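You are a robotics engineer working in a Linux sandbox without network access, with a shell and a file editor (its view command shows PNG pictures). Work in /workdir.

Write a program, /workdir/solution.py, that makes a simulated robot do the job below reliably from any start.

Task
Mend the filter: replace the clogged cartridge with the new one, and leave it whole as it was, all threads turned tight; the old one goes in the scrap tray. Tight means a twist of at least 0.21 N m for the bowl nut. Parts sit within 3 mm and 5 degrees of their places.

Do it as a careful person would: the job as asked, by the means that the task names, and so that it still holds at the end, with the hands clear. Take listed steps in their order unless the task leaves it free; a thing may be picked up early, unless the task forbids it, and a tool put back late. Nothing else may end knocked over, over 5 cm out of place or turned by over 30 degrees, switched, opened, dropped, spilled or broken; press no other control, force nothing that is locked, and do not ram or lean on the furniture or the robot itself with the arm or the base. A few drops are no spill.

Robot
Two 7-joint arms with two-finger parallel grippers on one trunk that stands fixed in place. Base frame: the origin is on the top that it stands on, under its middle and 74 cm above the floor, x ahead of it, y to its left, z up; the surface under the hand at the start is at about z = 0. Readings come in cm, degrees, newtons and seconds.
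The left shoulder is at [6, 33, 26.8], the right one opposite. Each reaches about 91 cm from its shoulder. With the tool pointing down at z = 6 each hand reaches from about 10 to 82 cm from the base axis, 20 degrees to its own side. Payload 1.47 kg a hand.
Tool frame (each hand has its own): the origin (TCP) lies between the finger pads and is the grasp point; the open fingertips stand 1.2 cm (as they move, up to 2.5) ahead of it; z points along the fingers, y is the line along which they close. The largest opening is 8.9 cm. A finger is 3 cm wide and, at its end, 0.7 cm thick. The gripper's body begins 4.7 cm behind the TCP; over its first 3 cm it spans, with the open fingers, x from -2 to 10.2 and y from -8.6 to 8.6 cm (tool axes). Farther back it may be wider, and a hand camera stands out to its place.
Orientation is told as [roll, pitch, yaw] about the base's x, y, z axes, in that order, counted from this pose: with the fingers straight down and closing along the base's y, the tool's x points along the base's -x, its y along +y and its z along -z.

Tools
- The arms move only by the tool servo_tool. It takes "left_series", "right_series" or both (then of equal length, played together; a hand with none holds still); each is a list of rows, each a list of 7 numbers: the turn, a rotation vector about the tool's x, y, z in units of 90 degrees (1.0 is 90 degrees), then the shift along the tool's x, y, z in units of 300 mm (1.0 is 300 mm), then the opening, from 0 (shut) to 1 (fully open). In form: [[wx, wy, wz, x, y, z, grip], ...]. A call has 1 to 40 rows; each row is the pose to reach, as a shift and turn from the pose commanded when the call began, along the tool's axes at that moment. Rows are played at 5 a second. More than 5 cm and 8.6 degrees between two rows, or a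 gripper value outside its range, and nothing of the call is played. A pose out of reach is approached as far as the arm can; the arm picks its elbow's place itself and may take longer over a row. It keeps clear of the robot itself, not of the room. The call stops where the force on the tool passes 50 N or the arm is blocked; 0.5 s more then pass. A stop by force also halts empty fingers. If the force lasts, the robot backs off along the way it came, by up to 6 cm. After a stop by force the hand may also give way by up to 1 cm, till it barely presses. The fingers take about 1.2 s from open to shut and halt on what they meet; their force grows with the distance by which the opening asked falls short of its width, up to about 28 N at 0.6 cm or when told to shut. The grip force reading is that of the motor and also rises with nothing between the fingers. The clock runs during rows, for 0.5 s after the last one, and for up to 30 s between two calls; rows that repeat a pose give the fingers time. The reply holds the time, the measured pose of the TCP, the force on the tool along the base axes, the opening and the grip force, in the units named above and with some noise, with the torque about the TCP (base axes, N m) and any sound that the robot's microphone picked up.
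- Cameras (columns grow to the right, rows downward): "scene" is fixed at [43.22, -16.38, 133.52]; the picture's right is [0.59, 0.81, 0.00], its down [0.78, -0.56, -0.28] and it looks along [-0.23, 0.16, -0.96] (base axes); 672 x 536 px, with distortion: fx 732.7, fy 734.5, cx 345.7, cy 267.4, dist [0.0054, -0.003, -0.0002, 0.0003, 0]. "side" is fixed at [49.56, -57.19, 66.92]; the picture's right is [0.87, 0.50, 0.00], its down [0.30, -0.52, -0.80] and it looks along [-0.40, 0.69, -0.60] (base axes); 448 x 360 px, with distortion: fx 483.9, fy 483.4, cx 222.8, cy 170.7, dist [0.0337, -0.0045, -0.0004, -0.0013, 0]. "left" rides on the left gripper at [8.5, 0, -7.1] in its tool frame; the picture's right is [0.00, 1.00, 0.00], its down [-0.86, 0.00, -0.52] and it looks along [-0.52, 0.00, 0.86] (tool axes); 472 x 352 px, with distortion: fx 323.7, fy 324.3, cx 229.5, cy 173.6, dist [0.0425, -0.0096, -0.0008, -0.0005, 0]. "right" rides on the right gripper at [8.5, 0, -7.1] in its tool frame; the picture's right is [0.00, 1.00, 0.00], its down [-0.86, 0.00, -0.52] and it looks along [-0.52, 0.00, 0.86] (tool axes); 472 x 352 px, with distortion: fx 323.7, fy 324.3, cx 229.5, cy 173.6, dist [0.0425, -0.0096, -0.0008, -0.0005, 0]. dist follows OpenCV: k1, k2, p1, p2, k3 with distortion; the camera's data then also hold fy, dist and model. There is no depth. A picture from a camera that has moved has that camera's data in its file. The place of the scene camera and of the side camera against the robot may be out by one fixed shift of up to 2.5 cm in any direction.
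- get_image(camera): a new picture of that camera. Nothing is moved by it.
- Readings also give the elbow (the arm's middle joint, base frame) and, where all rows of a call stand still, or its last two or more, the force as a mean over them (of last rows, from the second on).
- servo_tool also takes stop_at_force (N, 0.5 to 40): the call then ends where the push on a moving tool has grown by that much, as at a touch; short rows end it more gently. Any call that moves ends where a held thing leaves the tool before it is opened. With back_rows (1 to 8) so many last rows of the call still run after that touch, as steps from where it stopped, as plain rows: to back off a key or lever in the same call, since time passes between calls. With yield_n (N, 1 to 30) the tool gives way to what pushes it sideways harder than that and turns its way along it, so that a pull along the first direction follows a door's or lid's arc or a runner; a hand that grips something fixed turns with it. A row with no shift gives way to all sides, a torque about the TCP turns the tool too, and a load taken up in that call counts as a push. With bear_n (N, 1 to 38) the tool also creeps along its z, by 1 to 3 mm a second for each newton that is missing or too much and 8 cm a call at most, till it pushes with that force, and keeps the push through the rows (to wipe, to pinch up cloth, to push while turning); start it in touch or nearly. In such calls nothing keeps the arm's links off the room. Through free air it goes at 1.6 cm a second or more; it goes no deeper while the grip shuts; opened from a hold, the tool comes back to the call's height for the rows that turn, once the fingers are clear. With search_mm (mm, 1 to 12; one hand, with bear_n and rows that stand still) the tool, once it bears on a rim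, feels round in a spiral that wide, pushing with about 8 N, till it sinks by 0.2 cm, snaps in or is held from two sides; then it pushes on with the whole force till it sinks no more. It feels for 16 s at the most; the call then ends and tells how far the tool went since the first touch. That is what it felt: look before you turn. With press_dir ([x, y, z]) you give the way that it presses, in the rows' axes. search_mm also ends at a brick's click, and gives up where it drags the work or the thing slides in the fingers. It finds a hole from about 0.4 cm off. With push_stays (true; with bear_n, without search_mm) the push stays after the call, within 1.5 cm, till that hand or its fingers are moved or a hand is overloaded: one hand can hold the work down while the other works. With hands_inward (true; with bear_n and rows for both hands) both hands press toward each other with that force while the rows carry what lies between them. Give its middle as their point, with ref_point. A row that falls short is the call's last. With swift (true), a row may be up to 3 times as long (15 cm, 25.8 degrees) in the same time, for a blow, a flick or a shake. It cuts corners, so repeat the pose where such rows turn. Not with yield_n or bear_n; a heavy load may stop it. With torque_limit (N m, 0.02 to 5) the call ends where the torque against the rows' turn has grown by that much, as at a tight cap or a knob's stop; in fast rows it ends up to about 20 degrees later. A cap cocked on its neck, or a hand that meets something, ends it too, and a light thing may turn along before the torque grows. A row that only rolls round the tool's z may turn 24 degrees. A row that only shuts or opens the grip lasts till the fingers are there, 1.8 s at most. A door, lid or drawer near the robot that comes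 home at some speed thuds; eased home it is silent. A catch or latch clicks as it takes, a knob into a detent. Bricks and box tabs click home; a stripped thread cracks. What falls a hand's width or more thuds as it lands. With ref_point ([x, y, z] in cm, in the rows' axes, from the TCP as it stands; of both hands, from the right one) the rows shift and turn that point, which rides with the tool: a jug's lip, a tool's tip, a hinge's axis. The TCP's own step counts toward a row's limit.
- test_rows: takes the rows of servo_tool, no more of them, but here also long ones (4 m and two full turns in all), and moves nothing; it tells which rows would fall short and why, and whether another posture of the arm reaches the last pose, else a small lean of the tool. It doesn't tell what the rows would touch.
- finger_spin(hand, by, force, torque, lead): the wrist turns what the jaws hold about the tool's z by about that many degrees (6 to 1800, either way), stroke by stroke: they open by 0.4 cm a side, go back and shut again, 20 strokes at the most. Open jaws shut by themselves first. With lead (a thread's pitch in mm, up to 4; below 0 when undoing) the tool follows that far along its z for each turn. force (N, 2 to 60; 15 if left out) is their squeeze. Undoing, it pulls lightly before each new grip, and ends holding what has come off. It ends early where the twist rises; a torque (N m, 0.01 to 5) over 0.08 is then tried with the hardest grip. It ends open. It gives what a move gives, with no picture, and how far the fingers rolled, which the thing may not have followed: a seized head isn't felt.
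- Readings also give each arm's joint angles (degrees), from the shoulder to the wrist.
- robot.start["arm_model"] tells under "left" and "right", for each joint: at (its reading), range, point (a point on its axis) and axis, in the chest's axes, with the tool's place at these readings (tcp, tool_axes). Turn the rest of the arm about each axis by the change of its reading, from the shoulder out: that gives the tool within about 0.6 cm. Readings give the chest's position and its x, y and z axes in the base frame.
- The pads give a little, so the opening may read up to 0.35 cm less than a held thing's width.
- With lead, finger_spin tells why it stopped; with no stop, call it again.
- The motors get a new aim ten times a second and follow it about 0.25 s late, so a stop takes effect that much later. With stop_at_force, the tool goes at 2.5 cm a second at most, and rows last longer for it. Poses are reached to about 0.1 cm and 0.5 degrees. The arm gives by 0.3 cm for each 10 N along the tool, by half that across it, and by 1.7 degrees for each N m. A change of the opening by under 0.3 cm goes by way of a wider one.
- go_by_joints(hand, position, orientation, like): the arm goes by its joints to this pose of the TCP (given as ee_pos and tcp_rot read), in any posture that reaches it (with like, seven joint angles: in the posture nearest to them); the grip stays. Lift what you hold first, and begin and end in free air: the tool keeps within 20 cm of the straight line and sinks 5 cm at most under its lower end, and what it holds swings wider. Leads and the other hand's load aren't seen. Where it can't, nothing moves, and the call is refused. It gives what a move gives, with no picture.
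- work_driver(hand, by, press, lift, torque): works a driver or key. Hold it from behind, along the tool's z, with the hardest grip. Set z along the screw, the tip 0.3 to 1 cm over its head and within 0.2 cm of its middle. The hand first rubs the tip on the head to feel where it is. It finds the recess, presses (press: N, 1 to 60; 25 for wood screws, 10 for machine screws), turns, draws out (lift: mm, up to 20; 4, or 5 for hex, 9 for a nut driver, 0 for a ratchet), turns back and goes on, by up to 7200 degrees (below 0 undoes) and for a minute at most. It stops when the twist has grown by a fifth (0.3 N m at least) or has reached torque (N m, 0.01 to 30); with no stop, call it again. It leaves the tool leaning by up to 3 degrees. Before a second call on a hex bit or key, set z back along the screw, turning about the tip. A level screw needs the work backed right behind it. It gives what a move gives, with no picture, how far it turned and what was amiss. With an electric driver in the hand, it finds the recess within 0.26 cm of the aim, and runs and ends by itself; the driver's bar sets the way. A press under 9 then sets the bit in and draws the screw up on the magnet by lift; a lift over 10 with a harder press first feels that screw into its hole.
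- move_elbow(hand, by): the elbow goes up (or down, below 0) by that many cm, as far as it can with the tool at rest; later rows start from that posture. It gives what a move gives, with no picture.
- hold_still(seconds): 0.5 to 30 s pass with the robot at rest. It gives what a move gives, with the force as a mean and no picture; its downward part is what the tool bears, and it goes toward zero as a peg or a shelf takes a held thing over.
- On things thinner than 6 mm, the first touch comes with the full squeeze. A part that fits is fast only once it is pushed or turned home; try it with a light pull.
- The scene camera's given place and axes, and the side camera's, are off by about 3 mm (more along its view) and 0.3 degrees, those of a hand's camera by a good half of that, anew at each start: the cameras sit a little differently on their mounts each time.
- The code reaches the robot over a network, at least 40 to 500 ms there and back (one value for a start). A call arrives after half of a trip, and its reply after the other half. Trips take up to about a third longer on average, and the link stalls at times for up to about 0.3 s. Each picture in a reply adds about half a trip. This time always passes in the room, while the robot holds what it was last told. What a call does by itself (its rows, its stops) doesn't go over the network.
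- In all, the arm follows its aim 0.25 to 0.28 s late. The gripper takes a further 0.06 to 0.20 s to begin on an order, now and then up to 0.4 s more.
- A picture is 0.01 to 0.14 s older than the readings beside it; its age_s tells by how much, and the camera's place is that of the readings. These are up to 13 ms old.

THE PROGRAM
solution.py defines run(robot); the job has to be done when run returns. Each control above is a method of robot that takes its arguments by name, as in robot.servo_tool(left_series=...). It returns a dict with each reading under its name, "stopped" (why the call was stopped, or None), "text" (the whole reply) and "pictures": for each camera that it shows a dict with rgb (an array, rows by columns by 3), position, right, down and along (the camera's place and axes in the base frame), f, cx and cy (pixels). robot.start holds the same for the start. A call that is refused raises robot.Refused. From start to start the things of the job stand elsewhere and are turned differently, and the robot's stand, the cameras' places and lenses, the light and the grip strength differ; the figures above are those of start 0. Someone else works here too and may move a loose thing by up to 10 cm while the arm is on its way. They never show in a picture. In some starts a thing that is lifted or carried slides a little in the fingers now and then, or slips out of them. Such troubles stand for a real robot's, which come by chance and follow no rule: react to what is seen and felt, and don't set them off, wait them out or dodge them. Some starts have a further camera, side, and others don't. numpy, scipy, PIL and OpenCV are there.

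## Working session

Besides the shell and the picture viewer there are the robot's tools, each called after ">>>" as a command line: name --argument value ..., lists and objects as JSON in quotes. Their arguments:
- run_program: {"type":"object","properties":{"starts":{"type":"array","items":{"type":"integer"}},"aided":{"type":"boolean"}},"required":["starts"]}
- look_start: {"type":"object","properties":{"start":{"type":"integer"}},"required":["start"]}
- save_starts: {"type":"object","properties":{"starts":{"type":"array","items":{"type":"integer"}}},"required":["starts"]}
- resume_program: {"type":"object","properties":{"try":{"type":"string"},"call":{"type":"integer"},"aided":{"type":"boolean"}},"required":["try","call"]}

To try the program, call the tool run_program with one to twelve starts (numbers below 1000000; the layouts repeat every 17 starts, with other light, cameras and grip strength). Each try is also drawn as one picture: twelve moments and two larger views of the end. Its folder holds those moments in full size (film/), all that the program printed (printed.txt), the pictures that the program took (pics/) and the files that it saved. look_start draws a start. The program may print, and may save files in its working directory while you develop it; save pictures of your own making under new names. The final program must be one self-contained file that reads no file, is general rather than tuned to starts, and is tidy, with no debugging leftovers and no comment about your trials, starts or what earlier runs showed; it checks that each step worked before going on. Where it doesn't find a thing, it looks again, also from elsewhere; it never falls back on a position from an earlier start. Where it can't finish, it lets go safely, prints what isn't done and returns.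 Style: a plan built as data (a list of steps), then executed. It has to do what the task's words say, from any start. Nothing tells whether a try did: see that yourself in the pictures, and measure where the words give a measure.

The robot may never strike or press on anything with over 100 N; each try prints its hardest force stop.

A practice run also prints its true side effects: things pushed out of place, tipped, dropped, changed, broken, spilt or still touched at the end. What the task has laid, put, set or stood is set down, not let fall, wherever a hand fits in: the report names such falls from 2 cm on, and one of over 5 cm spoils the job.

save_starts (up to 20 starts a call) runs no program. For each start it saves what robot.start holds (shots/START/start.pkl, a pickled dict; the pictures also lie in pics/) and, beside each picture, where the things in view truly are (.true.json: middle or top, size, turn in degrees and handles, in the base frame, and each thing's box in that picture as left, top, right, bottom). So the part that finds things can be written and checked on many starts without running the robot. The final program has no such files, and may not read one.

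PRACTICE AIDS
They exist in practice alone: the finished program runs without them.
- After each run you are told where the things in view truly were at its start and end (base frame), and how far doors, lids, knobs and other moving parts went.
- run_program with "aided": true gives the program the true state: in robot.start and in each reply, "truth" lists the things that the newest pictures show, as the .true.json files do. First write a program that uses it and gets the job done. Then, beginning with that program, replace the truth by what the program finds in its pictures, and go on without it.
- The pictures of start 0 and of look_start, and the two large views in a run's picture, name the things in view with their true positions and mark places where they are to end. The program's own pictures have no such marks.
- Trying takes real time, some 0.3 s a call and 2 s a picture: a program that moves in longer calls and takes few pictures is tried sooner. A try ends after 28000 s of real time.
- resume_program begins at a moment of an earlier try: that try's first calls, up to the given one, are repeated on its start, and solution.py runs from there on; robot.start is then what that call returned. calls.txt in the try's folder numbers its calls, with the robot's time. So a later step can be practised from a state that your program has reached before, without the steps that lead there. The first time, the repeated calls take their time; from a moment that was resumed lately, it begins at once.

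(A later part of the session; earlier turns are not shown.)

```bash
cd /workdir && ls && wc -l parts/*.py solution.py && cat build.sh && cat parts/00_head.py parts/10_body.py
```

```text
build.sh
dev
lg.sh
mont.py
parts
parts_old1
pics
runs
shots
sl.sh
solution.py
start0
v
    82 parts/00_head.py
   131 parts/10_body.py
   174 parts/20_room.py
   331 parts/30_view.py
   196 parts/35_eyes.py
   240 parts/40_arm.py
   101 parts/45_holds.py
   498 parts/50_job.py
  1753 solution.py
  3506 total
#!/bin/bash
cd /workdir
case $1 in
 stub) cat parts/00* parts/10* parts/20* dev/stub.py parts/40* parts/50* dev/log.py $2 > solution.py;;
 log) cat parts/*.py dev/log.py $2 > solution.py;;
 final) cat parts/*.py > solution.py;;
esac
python3 dev/lint.py $([ $1 = final ] && echo all) && wc -l solution.py
"""Replace the cartridge of a vacuum filter. Lengths are in cm, angles in degrees."""
import heapq
from contextlib import suppress
from dataclasses import dataclass
from itertools import product
from operator import itemgetter

import cv2
import numpy as np
from numpy.linalg import norm
from scipy.ndimage import gaussian_filter1d
from scipy.optimize import least_squares
from scipy.spatial.distance import cdist
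from scipy.spatial.transform import Rotation

UP = np.array([0.0, 0.0, 1.0])
DOWNWARD = np.diag([-1.0, 1.0, -1.0])
first = itemgetter(0)


def unit(v):
    return v / norm(v, axis=-1, keepdims=True)


def about(axis, degrees):
    """Rotation matrices about "x", "y" or "z", for one angle or an array of them."""
    angle = np.radians(degrees)
    k = "xyz".index(axis)
    i, j = (k + 1) % 3, (k + 2) % 3
    rot = np.zeros(np.shape(angle) + (3, 3))
    rot[..., k, k] = 1
    rot[..., i, i] = rot[..., j, j] = np.cos(angle)
    rot[..., j, i] = np.sin(angle)
    rot[..., i, j] = -np.sin(angle)
    return rot


def pointing_down(yaw):
    return about("z", yaw) @ DOWNWARD


def heading(degrees):
    return about("z", degrees)[..., 0]


def bearing(v):
    return float(np.degrees(np.arctan2(v[1], v[0])))


def angle_between(a, b):
    return float(np.degrees(np.arccos(np.clip(np.dot(a, b), -1, 1))))


def tipping(a, b):
    """The least rotation that takes direction a to direction b."""
    a, b = unit(a), unit(b)
    between = unit(a + b if a @ b > -0.999999 else np.cross(a, np.eye(3)[np.abs(a).argmin()]))
    return (np.eye(3) - 2 * np.outer(between, between)) @ (np.eye(3) - 2 * np.outer(a, a))


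def at_height(point, z):
    return np.array([point[0], point[1], z], float)


def square(middle, half, step):
    """A level grid of points about a middle."""
    count = int(round(half / step))
    return middle + step * np.mgrid[-count:count + 1, -count:count + 1, 0:1].reshape(3, -1).T


class Setback(Exception):
    """Something did not work out; the step may be tried again."""


class NoWay(Setback):
    """No route was found for an arm."""


class Refusal(Setback):
    """The robot would not take a call."""


# ---------------------------------------------------------------- the robot's body
# The right arm stretched upward, seen from its shoulder; the left arm is its mirror image.

SIDES = ("left", "right")
SHOULDER = np.array([6.0, -33.0, 26.8])
MIRROR = {"left": np.array([1.0, -1.0, 1.0]), "right": np.ones(3)}
JOINT_POINTS = np.array([[0, 0, 0], [0, 0, 0], [0, 0, 29.3], [5.25, 0, 29.3],
                         [-2.5, 0, 63.55], [-2.5, 0, 63.55], [-10.1, 0, 73.25]])
TCP_POINT = np.array([-10.1, 0, 88.25])
JOINT_LOW = np.array([-175, -116, -175, -3, -175, -95, -175.0])
JOINT_HIGH = np.array([175, 118, 175, 181, 175, 178, 175.0])
FULL_OPENING = 8.9
TOOL = 8

# Capsules: link, one end, other end, radius. Link TOOL is given in the tool's frame.
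LINK_CAPSULES = [
    (0, (0, 0, -24), (0, 0, -12), 4.9), (0, (-7, 0, -24), (-7, 0, -24), 3.0),
    (0, (0, 0, -28), (0, 0, -28), 6.6), (1, (0, 0, -8), (0, 0, 0), 4.8),
    (2, (0, 0, 0), (0, 8.5, 0), 5.0), (2, (0, 9.5, 4), (0, 9.5, 7), 4.2),
    (2, (0, 8.5, 11), (0, 0, 11), 4.8), (2, (0, 0, 15), (0, 0, 20), 4.5),
    (3, (1, 0, 24), (3, -1, 27), 4.4), (3, (5.25, 0.5, 29.3), (5.25, -7, 29.3), 4.6),
    (4, (1.5, -7.5, 33), (-2.5, -7.5, 37), 4.0), (4, (-2.5, -3.5, 37), (-2.5, -3.5, 37), 4.2),
    (4, (-2.5, 0, 36), (-2.5, 0, 47), 4.2), (5, (-2.5, -3, 50), (-2.5, -7, 59), 3.3),
    (5, (-2.5, -7, 63.55), (-2.5, -3, 63.55), 3.6), (6, (-2.5, 1, 63.55), (-10.1, 0, 63.55), 3.9),
    (6, (-10.1, 0, 67), (-10.1, 0, 73), 4.1),
    (TOOL, (0, -1.5, -11.5), (0, 1.5, -11.5), 3.6), (TOOL, (0, -2.5, -7), (0, 2.5, -7), 2.4),
    (TOOL, (9, 0, -8), (9, 0, -8), 2.0), (TOOL, (6.3, 0, -11), (6.3, 0, -11), 1.3),
    (TOOL, (-4, 0, -10), (-4, 0, -10), 2.7)]
MAST_CAPSULES = [((-1, 0, 10), (-20, 0, 80), 1.8), ((0, 0, 1.5), (0, 0, 2.5), 5.3),
                 ((-9, 0, 9), (4, 0, 9), 3.0), ((-17, -6, 86), (-17, 6, 86), 9.0)]


def beads(a, b, radius):
    """Centres of the spheres that stand for a capsule."""
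    return np.linspace(a, b, 1 + int(np.ceil(norm(np.subtract(b, a)) / (0.9 * radius))))


_spheres = [(link, c, r) for link, a, b, r in LINK_CAPSULES for c in beads(a, b, r)]
BODY_LINK, BODY_CENTRE, BODY_RADIUS = (np.array(column) for column in zip(*_spheres))
MAST = np.array([(*c, r) for a, b, r in MAST_CAPSULES for c in beads(a, b, max(r, 2.5))])


def fingertip(width):
    """How far the fingertips stand ahead of the TCP at this opening."""
    return float(np.interp(width, [0, 3, 5.5, 7.5, FULL_OPENING], [2.5, 2.45, 2.15, 1.7, 1.2]))


def link_frames(side, joints):
    """Rotations and translations of all links and of the tool, for a batch of postures."""
    joints = np.atleast_2d(joints)
    rot = np.tile(np.eye(3), (len(joints), 1, 1))
    pos = np.tile(SHOULDER, (len(joints), 1))
    rots, places = [rot], [pos]
    for j, point in enumerate(JOINT_POINTS):
        turned = rot @ about("zy"[j % 2], joints[:, j])
        pos, rot = pos + rot @ point - turned @ point, turned
        rots.append(rot)
        places.append(pos)
    rots.append(rot * [-1, -1, 1])
    places.append(pos + rot @ TCP_POINT)
    flip = MIRROR[side]
    return np.stack(rots, 1) * flip * flip[:, None], np.stack(places, 1) * flip


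def tool_pose(side, joints):
    rots, places = link_frames(side, joints)
    return places[0, TOOL], rots[0, TOOL]


def body_spheres(side, joints, width, load=()):
    """Centres (posture, sphere, 3), radii and links; load: spheres in the tool's frame."""
    extra = [(0, s * y, z, r) for s in (-1, 1) for y, z, r in (
        (width / 2 + 2.6, -5.5, 1.6), (width / 2 + 0.9, -2.8, 1.5))]
    extra += [(x, s * (width / 2 + 0.3), fingertip(width) - back, 0.8)
              for s in (-1, 1) for x in (-0.8, 0.8) for back in (0.8, 2.4)]
    extra = np.array(extra + list(load))
    links = np.r_[BODY_LINK, [TOOL] * len(extra)]
    local = np.vstack([BODY_CENTRE * MIRROR[side], extra[:, :3]])
    rots, places = link_frames(side, joints)
    centres = np.einsum("nsij,sj->nsi", rots[:, links], local) + places[:, links]
    return centres, np.r_[BODY_RADIUS, extra[:, 3]], links


def postures(side, pos, rot, step=10):
    """Joint angles that reach a pose, sampled round the last joint; NaN where there are none."""
    flip = MIRROR[side]
    pos, rot = np.asarray(pos) * flip - SHOULDER, rot * flip * flip[:, None]
    q7 = np.tile(np.arange(-170.0, 171, step), 2)
    branch = np.repeat([1, -1], len(q7) // 2)
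    link6 = (rot * [-1, -1, 1]) @ about("z", -q7)
    wrist = pos + link6 @ (JOINT_POINTS[5] - TCP_POINT)
    upper, fore = JOINT_POINTS[3], JOINT_POINTS[5] - JOINT_POINTS[3]
    span = norm(wrist, axis=1)
    out, axis6 = wrist / span[:, None], link6[:, :, 1]
    with np.errstate(invalid="ignore", divide="ignore"):
        bend = np.arccos((span ** 2 - upper @ upper - fore @ fore) / (2 * norm(upper) * norm(fore)))
        q4 = np.degrees(bend + np.arctan2(upper[0], upper[2]) - np.arctan2(fore[0], fore[2]))
        inner = upper + about("y", q4) @ fore
        slope = np.degrees(np.arctan2(inner[:, 0], inner[:, 2]))
        along = (axis6 * out).sum(1)
        across = unit(axis6 - along[:, None] * out)
        share = -along / np.tan(np.radians(q4 - slope)) / np.sqrt(1 - along ** 2)
        sag = share[:, None] * across + (branch * np.sqrt(1 - share ** 2))[:, None] * np.cross(out, across)
        link3 = np.stack([sag, np.cross(out, sag), out], 2) @ about("y", -slope)
        hand = (link3 @ about("y", q4)).transpose(0, 2, 1) @ link6
        found = [np.column_stack([
            np.degrees(np.arctan2(s * link3[:, 1, 2], s * link3[:, 0, 2])),
            np.degrees(s * np.arccos(link3[:, 2, 2])),
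            np.degrees(np.arctan2(s * link3[:, 2, 1], -s * link3[:, 2, 0])), q4,
            np.degrees(np.arctan2(-hand[:, 0, 1], hand[:, 1, 1])),
            np.degrees(np.arctan2(-hand[:, 2, 0], hand[:, 2, 2])), q7]) for s in (1, -1)]
    return np.vstack(found)


def joint_slack(joints):
    """Degrees from each joint to the nearer end of its range."""
    return np.minimum(joints - JOINT_LOW, JOINT_HIGH - joints)


def sphere_gaps(centres, radii, others):
    """Gaps (posture, sphere) to the nearest of a fixed set of spheres (x, y, z, radius)."""
    gaps = cdist(centres.reshape(-1, 3), others[:, :3]) - others[:, 3]
    return gaps.min(1).reshape(centres.shape[:2]) - radii


def own_gap(centres, radii, links):
    """The least gap between those links of one arm that can meet."""
    a, b = np.nonzero((links[:, None] >= 4) & (links <= np.minimum(links[:, None] - 3, 4)))
    return (norm(centres[:, a] - centres[:, b], axis=2) - radii[a] - radii[b]).min(1)
```

```bash
cd /workdir && cat parts/50_job.py
```

```text
# ---------------------------------------------------------------- the job

FOLDS = [(-45, 120), (-30, 90), (-30, 120), (-15, 90)]      # joints 2 and 4 of a waiting arm
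TIGHT, SNUG = 0.21, 0.33    # N m: the least twist that is asked for, and the twist that is aimed at


class Job:
    def __init__(self, robot):
        self.link, self.room = Link(robot), Room()
        self.eyes = Eyes(self.link, self.room)
        self.arms = [Arm(self.link, self.room, side) for side in SIDES]
        self.fitter = self.nut_stance = None    # the arm that works at the filter, and how it stands over the nut
        self.spin = 0                           # how far its wrist can roll there, each way

    def holder(self, part):
        return next((arm for arm in self.arms if arm.held == part), None)

    # ---- getting about

    def sight_line(self, place, radius):
        return np.c_[np.linspace(place, self.eyes.overhead, 30), np.linspace(radius, 1, 30)]

    def park(self, arm, busy):
        """Folds an arm away from the busy spheres and from what the scene camera has to see."""
        roll = np.clip(arm.joints[6], -90, 90)
        options = np.array([arm.joints] + [[q1, q2, 0, q4, 0, 180 - q2 - q4, roll]
                                           for q1 in range(-165, 166, 15) for q2, q4 in FOLDS])
        centres, radii, links = body_spheres(arm.side, options, arm.width)
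        centres, radii = centres[:, links >= 2], radii[links >= 2]
        crowding = np.maximum(12 - sphere_gaps(centres, radii, busy).min(1), 0)
        cost = 0.1 * crowding ** 2 + 0.5 * crowding + norm(options - arm.joints, axis=1) / 150
        for place in self.room.places():
            cost += np.clip(-sphere_gaps(centres, radii, self.sight_line(place, 7)).min(1) / 4, 0, 1.5)
        cost[1:] += 1 + 100 * (arm.gaps(options[1:], arm.width) < TRAVEL_GAPS + 1.5).any(1)
        cost[0] += 6 * (arm.pos[2] < 25)
        for k in np.argsort(cost)[:4]:
            if path := arm.route(options[k]) if k else [arm.joints]:
                return arm.follow(path)

    def go(self, arm, stance):
        """Takes an arm to the first pose of a stance, with the other arm out of the way."""
        if not stance:
            raise Setback(f"the {arm.side} arm cannot reach there")
        sweep = np.vstack([np.linspace(arm.joints, stance.joints[0], 5), stance.joints[1:]])
        centres, radii, _ = body_spheres(arm.side, sweep, FULL_OPENING)
        self.park(self.arms[arm is self.arms[0]], np.c_[centres.reshape(-1, 3), np.tile(radii, len(sweep))])
        path = arm.route(stance.joints[0]) or arm.route(stance.joints[0], care=0.7)
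        if not path:
            arm.dead_ends.append(stance.joints[0])
            raise NoWay(f"there is no clear way for the {arm.side} arm")
        arm.follow(path)

    def off_axis(self, point):
        return norm((point - self.room.plate.origin)[:2]) if self.room.plate else np.inf

    def back_off(self):
        """Lets things come to rest after a setback, and raises the hands that are low."""
        self.link.call("hold_still", seconds=2)
        for arm in self.arms:
            if arm.held in self.room.fitted:
                arm.open_to(opening_for(arm.held))
            elif arm.width < 1:
                arm.open_to(1.5)
            height = over_rod(BOWL) if self.off_axis(arm.pos) < 5 else BOWL.height + HOVER
            if arm.pos[2] < height - 0.5:
                arm.line(at_height(arm.aim[0], height), step=0.8, stop_at_force=15)

    def let_go(self):
        """Sets down whatever the hands still hold, and takes them clear."""
        for arm in self.arms:
            with suppress(Setback):
                if arm.held:
                    self.lay_by(arm, [arm])
            with suppress(Setback):
                if arm.held:
                    arm.line(at_height(arm.aim[0], 2.5), step=0.4, stop_at_force=3)
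                    arm.open_to(FULL_OPENING)
        with suppress(Setback):
            self.back_off()
            self.stand_clear()

    def stand_clear(self):
        for arm in self.arms:
            if self.room.plate:
                self.park(arm, np.array([[*self.room.plate.origin, 15]]))

    # ---- looking

    def look_at(self, point, distance, part=None):
        """Turns a hand's camera on a point; gives that hand's side, or None."""
        choices = [[(pos, rot)] for pos, rot in looking_at(point, distance)
                   if not self.room.hides(point, pos + rot @ CAMERA, part)]
        options = [(stance.cost, arm, stance) for arm in self.arms
                   if not arm.held and (stance := arm.stance(choices, FULL_OPENING)) and stance.cost < 15]
        for _, arm, stance in sorted(options, key=first):
            with suppress(NoWay):
                self.go(arm, stance)
                arm.open_to(FULL_OPENING)
                return arm.side
        return None

    def search(self, found, near, sweeps=20):
        """Looks till found() holds: with all cameras, with the arms folded away, then from place to place."""
        room = self.room
        spots = square(at_height(near, 2), 66, 3)
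        odds = np.exp(-norm(spots - near, axis=1) / 15)
        if room.tray:
            odds *= (room.edge_gap(spots) > 0) & (room.gaps(spots) > 0)

        def looks():
            yield from product(self.eyes.fixed + [arm.side for arm in self.arms if not arm.held], [CLEARLY])
            for arm in self.arms:
                self.park(arm, self.sight_line(near, 10))
            for enough, camera in product((CLEARLY, FAINTLY), self.eyes.fixed):
                yield camera, enough
            for _ in range(sweeps):
                spot = spots[odds.argmax()]
                odds[norm(spots - spot, axis=1) < 7] *= 0.3
                if side := self.look_at(spot, 32 if room.leaflet else 50):
                    yield side, CLEARLY

        for camera, enough in looks():
            view = self.eyes.survey(camera, enough=enough)
            if found():
                return True
            for k in np.flatnonzero(view.shows(spots[:, None] + square(0, 3, 3)).all(1) & (odds > 0.05 * odds.max())):
                if not room.hides(spots[k], view.origin):
                    odds[k] *= 0.15 if view.depth(spots[k]) < 45 else 0.85
        return False

    def find_filter(self):
        room, near = self.room, self.eyes.middle
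        if not (self.search(lambda: room.leaflet, near, 0) or self.search(lambda: room.tray, near)):
            raise Setback("they were not seen")
        for camera in list(self.eyes.unaligned):
            self.eyes.survey(camera)

    def find(self, part):
        """Makes sure where a part is that no hand holds: on the rod, or on the bench."""
        room = self.room
        near = room.loose[part].centre if part in room.loose else room.lost.get(part, room.plate.origin)
        if part not in (*room.fitted, *room.loose, *room.lost):
            room.lost[part] = near
        elif part in room.lost and self.fitter and self.off_axis(near) < 3 and self.look_on_rod(part):
            room.fitted.add(part)
            del room.lost[part]
        for _ in range(10):
            if part in room.lost and not self.search(lambda: part in room.loose, near):
                break
            if part in room.fitted or not room.loose[part].rough:
                return
            if side := self.look_at(room.loose[part].centre, 19, part):
                self.eyes.locate(side, part)
            else:
                self.eyes.dismiss(part, room.loose.pop(part))
        raise Setback(f"the {part.name} was not found")

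    def choose_fitter(self):
        room, options = self.room, []
        for arm in self.arms:
            errands = [self.best_grasp(NEW, room.loose[NEW], [arm])[0], self.best_put(arm, OLD, self.tray_rests())[0]]
            for spin in (75, 45):
                stance = arm.stance(along_rod(NUT, square_hold(NUT), room.place_of(NUT)), FULL_OPENING, NUT, spin)
                if stance:
                    options.append((stance.cost + np.minimum(errands, 5).mean() - spin / 20, arm, stance, spin))
        if not options:
            raise Setback("no arm reaches the filter")
        _, self.fitter, self.nut_stance, self.spin = min(options, key=first)

    def measure_filter(self):
        """Finds the filter's axis with the camera of the arm that will work there: roughly, then from all round."""
        for turns, heights in (([0], [4]), ([-1, 0, 1], [1, 4])):
            self.choose_fitter()
            arm, grasp, views = self.fitter, self.nut_stance.poses[-1][0], []
            self.go(arm, self.nut_stance)
            arm.open_to(FULL_OPENING)
            for turn, height in product(turns, heights):
                arm.line(grasp + height * UP, self.wrist_at(turn * self.spin))
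                arm.shift(0)
                views.append(self.eyes.view(arm.side))
            self.eyes.measure_nut(arm.side, views)

    def go_over_rod(self, part):
        arm = self.fitter
        if part == NUT:
            return self.go(arm, self.nut_stance)
        choices = along_rod(part, square_hold(part), self.room.place_of(part))
        self.go(arm, arm.stance(choices, opening_for(part), part))

    def look_on_rod(self, part):
        self.go_over_rod(part)
        self.fitter.open_to(opening_for(part))
        return self.eyes.on_rod(self.fitter.side, part)

    # ---- taking

    def best_grasp(self, part, pose, takers):
        """The cost, arm, hold and stance of the best way to take a loose part; by one of the takers if it can be."""
        best = np.inf, None, None, None
        ways = [pose] if pose.end or len(part.ends) > 1 else [pose, Pose(pose.centre, -pose.axis)]
        for rank, holds in enumerate(holds_for(part, pose)):
            for arm, hold in product(sorted(self.arms, key=lambda arm: arm not in takers), holds):
                detour = 20 * rank + 10 * (arm not in takers)
                if detour < best[0]:
                    choices = reaching([found for way in ways for found in tool_poses(hold, way)])
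                    if stance := arm.stance(choices, opening_for(part, hold), part):
                        best = min(best, (stance.cost + detour, arm, hold, stance), key=first)
        return best

    def grip(self, arm, part, hold, centre):
        arm.open_to(0)
        if not -0.45 < arm.width - grip_width(part, hold) < 0.25:
            arm.open_to(opening_for(part, hold))
            raise Setback(f"the fingers missed the {part.name}")
        arm.held, arm.span = part, arm.width
        arm.hold = Pose((centre - arm.pos) @ arm.rot * [1, 0, 1], hold.axis)
        self.room.loose.pop(part, None)

    def check_hold(self, arm):
        arm.hold = self.eyes.in_hand(arm.side, arm.held, arm.hold) or arm.hold

    def pick_up(self, part, takers):
        """Takes a loose part; leaves off where it is no longer as it was seen."""
        planned = self.room.loose[part]
        _, arm, hold, stance = self.best_grasp(part, planned, takers)
        if not arm:
            raise Setback(f"the {part.name} is out of reach")
        arm.open_to(opening_for(part, hold))
        self.go(arm, stance)
        for distance in (3.2, 0):
            pose = self.eyes.locate(arm.side, part)
            if not pose or not pose.resembles(planned, part):
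                arm.line(*stance.poses[0])
                return
            rot = about("z", pose.turn_from(planned)) @ stance.poses[0][1]
            pos = pose.centre - rot @ (hold.centre + distance * UP)
            if arm.line(pos, rot, step=0.5, stop_at_force=5) and norm(arm.pos - pos) > 0.4:
                raise Setback(f"the fingers met something on their way to the {part.name}")
        self.grip(arm, part, hold, pose.centre)
        if arm.shift(HOVER * UP, step=0.5, stop_at_force=15):
            raise Setback(f"the {part.name} caught on something")
        self.check_hold(arm)

    def take_off(self, part):
        """Takes the topmost part off the rod."""
        arm, room = self.fitter, self.room
        foot = self.look_on_rod(part) or part.seat
        grasp = at_height(room.plate.origin, foot + part.height / 2 + part.grip)
        if arm.line(grasp, step=0.5, stop_at_force=6):
            raise Setback(f"the fingers met something on their way to the {part.name}")
        if part == NUT:
            self.unscrew(foot)
        else:
            self.grip(arm, part, square_hold(part), grasp - part.grip * UP)
        if arm.line(at_height(arm.aim[0], over_rod(part)), step=0.5, stop_at_force=15):
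            arm.line(grasp, step=0.3, stop_at_force=4)
            raise Setback(f"the {part.name} does not come off")
        room.fitted.remove(part)
        self.check_hold(arm)

    def fetch(self, part, takers, suits=is_square):
        """Gets a part into the hand of one of the takers, laying it by and taking it anew till the hold suits."""
        for _ in range(16):
            arm = self.holder(part)
            if arm in takers and suits(arm.hold):
                return arm
            if arm:
                self.lay_by(arm, takers)
                continue
            self.find(part)
            if part in self.room.fitted:
                self.take_off(part)
            else:
                self.pick_up(part, takers)
        raise Setback(f"the {part.name} could not be picked up")

    # ---- putting down

    def best_put(self, arm, part, rests, takers=()):
        """The cost, rest and stance of the best way to put a part down; if takers are named, for one of them."""
        best = np.inf, None, None
        hold = arm.hold if arm.held == part else square_hold(part)
        for cost, rest in sorted(rests, key=first):
            if cost + 1 + bool(takers) > best[0]:
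                break
            if stance := arm.stance(lowering(tool_poses(hold, rest)), opening_for(part, hold), part):
                cost += stance.cost + (self.best_grasp(part, rest, takers)[0] if takers else 0)
                best = min(best, (cost, rest, stance), key=first)
        return best

    def bare_spots(self, part):
        """Bare places near the filter, each with a cost."""
        room, spots = self.room, []
        grid = square(room.plate.origin, 40, 2)
        feet = np.vstack([self.link.spheres(side)[:(BODY_LINK < 2).sum()] for side in SIDES] + [MAST])
        space = np.minimum.reduce([room.gaps(grid + 2 * UP), room.edge_gap(grid) - 4,
                                   sphere_gaps(grid[None], 0, feet)[0] - 2])
        cost = norm(grid - room.plate.origin, axis=1) / 6 + 0.15 * np.maximum(11 - space, 0) ** 2
        cost[(space < part.radius + 2.5) | (room.floor_at(grid) > 0)] = np.inf
        while cost.min() < np.inf and len(spots) < 30:
            spots.append((cost.min(), grid[cost.argmin()]))
            cost[norm(grid - spots[-1][1], axis=1) < 6] = np.inf
        return spots

    def tray_rests(self):
        room = self.room
        spots = [(norm(offset), room.tray.to_base(offset)) for offset in product((0, -3.5, 3.5), (0, -1.5, 1.5), [0])]
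        return [(cost, room.standing(OLD, spot)) for cost, spot in spots] + [
            (cost + 5, room.lying(OLD, spot, room.tray.yaw + yaw)) for cost, spot in spots for yaw in range(0, 360, 45)]

    def set_down(self, arm, rest):
        """Lowers the held part from over its rest till it touches, and lets go."""
        part = arm.held
        self.check_hold(arm)
        pos, rot = arm.pose_for(rest)
        arm.line(pos + HOVER * UP, rot)
        if arm.line(pos + 0.7 * UP, step=0.5, stop_at_force=4):
            raise Setback(f"something is in the way of the {part.name}")
        arm.line(pos - 0.5 * UP, step=0.12, stop_at_force=2.5)
        self.room.loose[part] = rest
        arm.open_to(opening_for(part, arm.hold))
        arm.shift(-3 * rot[:, 2], step=0.6)
        arm.line(at_height(pos - HOVER * rot[:, 2], pos[2] + HOVER), step=1.2)
        self.eyes.locate(arm.side, part)

    def lay_by(self, arm, takers):
        """Sets the held part on a bare place that the takers reach, as near to upright as its hold allows."""
        part, room = arm.held, self.room
        self.eyes.survey("scene")
        spots = self.bare_spots(part)
        upright, inverted = ([(cost, room.standing(part, spot, end)) for cost, spot in spots] for end in (1, -1))
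        lying = [(cost, room.lying(part, spot, yaw)) for cost, spot in spots for yaw in range(0, 360, 30)]
        for rests in (upright, lying, inverted):
            _, rest, stance = self.best_put(arm, part, rests, takers)
            if rest:
                self.go(arm, stance)
                return self.set_down(arm, rest)
        raise Setback(f"there is no free place for the {part.name}")

    def set_aside(self, part):
        for _ in range(3):
            if not self.holder(part):
                self.find(part)
                if part in self.room.loose:
                    return
                self.take_off(part)
            self.lay_by(self.fitter, [self.fitter])
        raise Setback("it does not stay on the bench")

    def scrap(self, part):
        room = self.room
        for _ in range(5):
            self.eyes.survey("scene")
            if not self.holder(part):
                self.find(part)
                if part in room.loose and room.tray.covers(room.loose[part].centre, TRAY_HALF - 0.5):
                    return
            costs = [self.best_put(arm, part, self.tray_rests())[0] for arm in self.arms]
            arm = self.fetch(part, [arm for arm, cost in zip(self.arms, costs) if cost <= min(costs) + 8], bool)
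            _, rest, stance = self.best_put(arm, part, self.tray_rests())
            self.go(arm, stance)
            self.eyes.survey(arm.side, arm.load())
            if room.tray.covers(rest.centre, TRAY_HALF - 3.5):
                self.set_down(arm, rest)
                self.eyes.survey(arm.side)
        raise Setback("it is not in the tray")

    def fit(self, part):
        """Lowers a part over the rod to where it rests."""
        arm, room = self.fetch(part, [self.fitter]), self.room
        foot = THREAD_START if part == NUT else part.seat
        rest = Pose(at_height(room.plate.origin, foot + part.height / 2), UP)

        def is_home():
            return arm.pos[2] < arm.pose_for(rest)[0][2] + 0.3

        self.go_over_rod(part)
        for clearance in (2, 0.7):
            self.check_hold(arm)
            pos, rot = arm.pose_for(rest)
            arm.line(pos + (ROD_TOP + clearance - foot) * UP, rot, step=0.5, stop_at_force=5)
        for _ in range(3):
            if not arm.line(at_height(arm.aim[0], min(arm.aim[0][2], pos[2] + 2)), step=0.4, stop_at_force=4):
                arm.line(at_height(arm.aim[0], pos[2] - 0.5), step=0.12, stop_at_force=3)
            if not is_home():
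                self.check_hold(arm)
            if is_home():
                break
            arm.feel_in()
        else:
            self.back_off()
            self.lay_by(arm, [arm])
            raise Setback(f"the {part.name} did not go home")
        room.fitted.add(part)
        arm.open_to(opening_for(part))
        arm.line(at_height(arm.aim[0], ROD_TOP + 5), step=1.2)
        if not self.eyes.on_rod(arm.side, part):
            raise Setback(f"the {part.name} does not show on the rod")

    # ---- the thread

    def wrist_at(self, angle):
        """The tool's rotation over the nut, turned clockwise by an angle from the middle of its range."""
        return self.nut_stance.poses[-1][1] @ about("z", angle)

    def wrist_angle(self):
        return Rotation.from_matrix(self.wrist_at(0).T @ self.fitter.aim[1]).as_rotvec(degrees=True)[2]

    def grip_nut(self, foot, angle):
        arm = self.fitter
        arm.open_to(opening_for(NUT))
        centre = at_height(self.room.plate.origin, foot + NUT.height / 2)
        arm.line(arm.aim[0], arm.aim[1] @ about("z", angle - self.wrist_angle()), turn=22)
        arm.line(centre + NUT.grip * UP, self.wrist_at(angle), step=0.5, stop_at_force=6)
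        self.grip(arm, NUT, square_hold(NUT), centre)

    def unscrew(self, foot):
        """Turns the nut up its thread, stroke by stroke, till a light pull lifts it."""
        arm, rise = self.fitter, THREAD_PITCH * self.spin / 180
        for _ in range(int(1 / rise)):
            self.grip_nut(foot, self.spin)
            arm.line(arm.aim[0] + rise * UP, self.wrist_at(-self.spin), turn=22)
            foot = min(foot + rise, THREAD_START)
            if not arm.shift(0.5 * UP, step=0.12, stop_at_force=3):
                return
        raise Setback("the bowl nut does not come off its thread")

    def tighten(self):
        """Turns the nut down its thread, stroke by stroke, till it meets the bowl and is drawn tight."""
        arm, sink = self.fitter, THREAD_PITCH * self.spin / 180
        if NUT not in self.room.fitted:
            self.fit(NUT)
        foot = min(self.look_on_rod(NUT) or THREAD_START, THREAD_START)
        for _ in range(int(1 / sink)):
            self.grip_nut(foot, -self.spin)
            foot = max(foot - sink, NUT.seat)
            met = arm.line(arm.aim[0] - sink * UP, self.wrist_at(self.spin), turn=12, torque_limit=0.12)
            if met and self.draw_tight(foot):
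                break
        else:
            self.take_off(NUT)
            raise Setback("it does not take its thread")
        arm.open_to(opening_for(NUT))
        arm.line(at_height(arm.aim[0], over_rod(NUT)), step=1)
        if (self.eyes.on_rod(arm.side, NUT) or ROD_TOP) > NUT.seat + 0.3:
            raise Setback("it does not sit on the bowl")

    def draw_tight(self, foot):
        """Turns the nut on by a few degrees at a time; tells whether two readings of its twist show it tight."""
        arm, twists = self.fitter, [0.0]
        self.grip_nut(foot, (self.wrist_angle() + self.spin) % 30 - self.spin)
        for step in range(20):
            arm.line(arm.aim[0], self.wrist_at(self.wrist_angle() + 3))
            twists = sorted(twists + [arm.twist])
            if twists[-2] > SNUG or (step > 7 and twists[-2] < 0.08):
                break
        tight = twists[-2] > (TIGHT + SNUG) / 2
        if tight:
            print(f"The bowl nut took a twist of {twists[-2]:.2f} N m.")
        return tight


PLAN = [
    ("find the filter and the scrap tray", Job.find_filter),
    ("find the new cartridge", Job.find, NEW),
    ("measure where the filter stands", Job.measure_filter),
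    ("unscrew the bowl nut and set it aside", Job.set_aside, NUT),
    ("lift off the bowl and set it aside", Job.set_aside, BOWL),
    ("put the clogged cartridge in the scrap tray", Job.scrap, OLD),
    ("fit the new cartridge", Job.fit, NEW),
    ("fit the bowl", Job.fit, BOWL),
    ("set the bowl nut on its thread", Job.fit, NUT),
    ("turn the bowl nut tight", Job.tighten),
    ("take the hands clear", Job.stand_clear),
]


def carry_out(job, title, action, *arguments):
    """Tries one step of the plan a few times; tells whether it worked."""
    for _ in range(6):
        try:
            action(job, *arguments)
            return True
        except Setback as setback:
            print(f"Trying to {title}: {setback}.")
        with suppress(Setback):
            job.back_off()
    return False


def run(robot):
    job = Job(robot)
    for done, step in enumerate(PLAN):
        if not carry_out(job, *step):
            job.let_go()
            print("Not done:", "; ".join(map(first, PLAN[done:])))
            return
    print("The filter is mended, and the clogged cartridge is in the scrap tray.")
```

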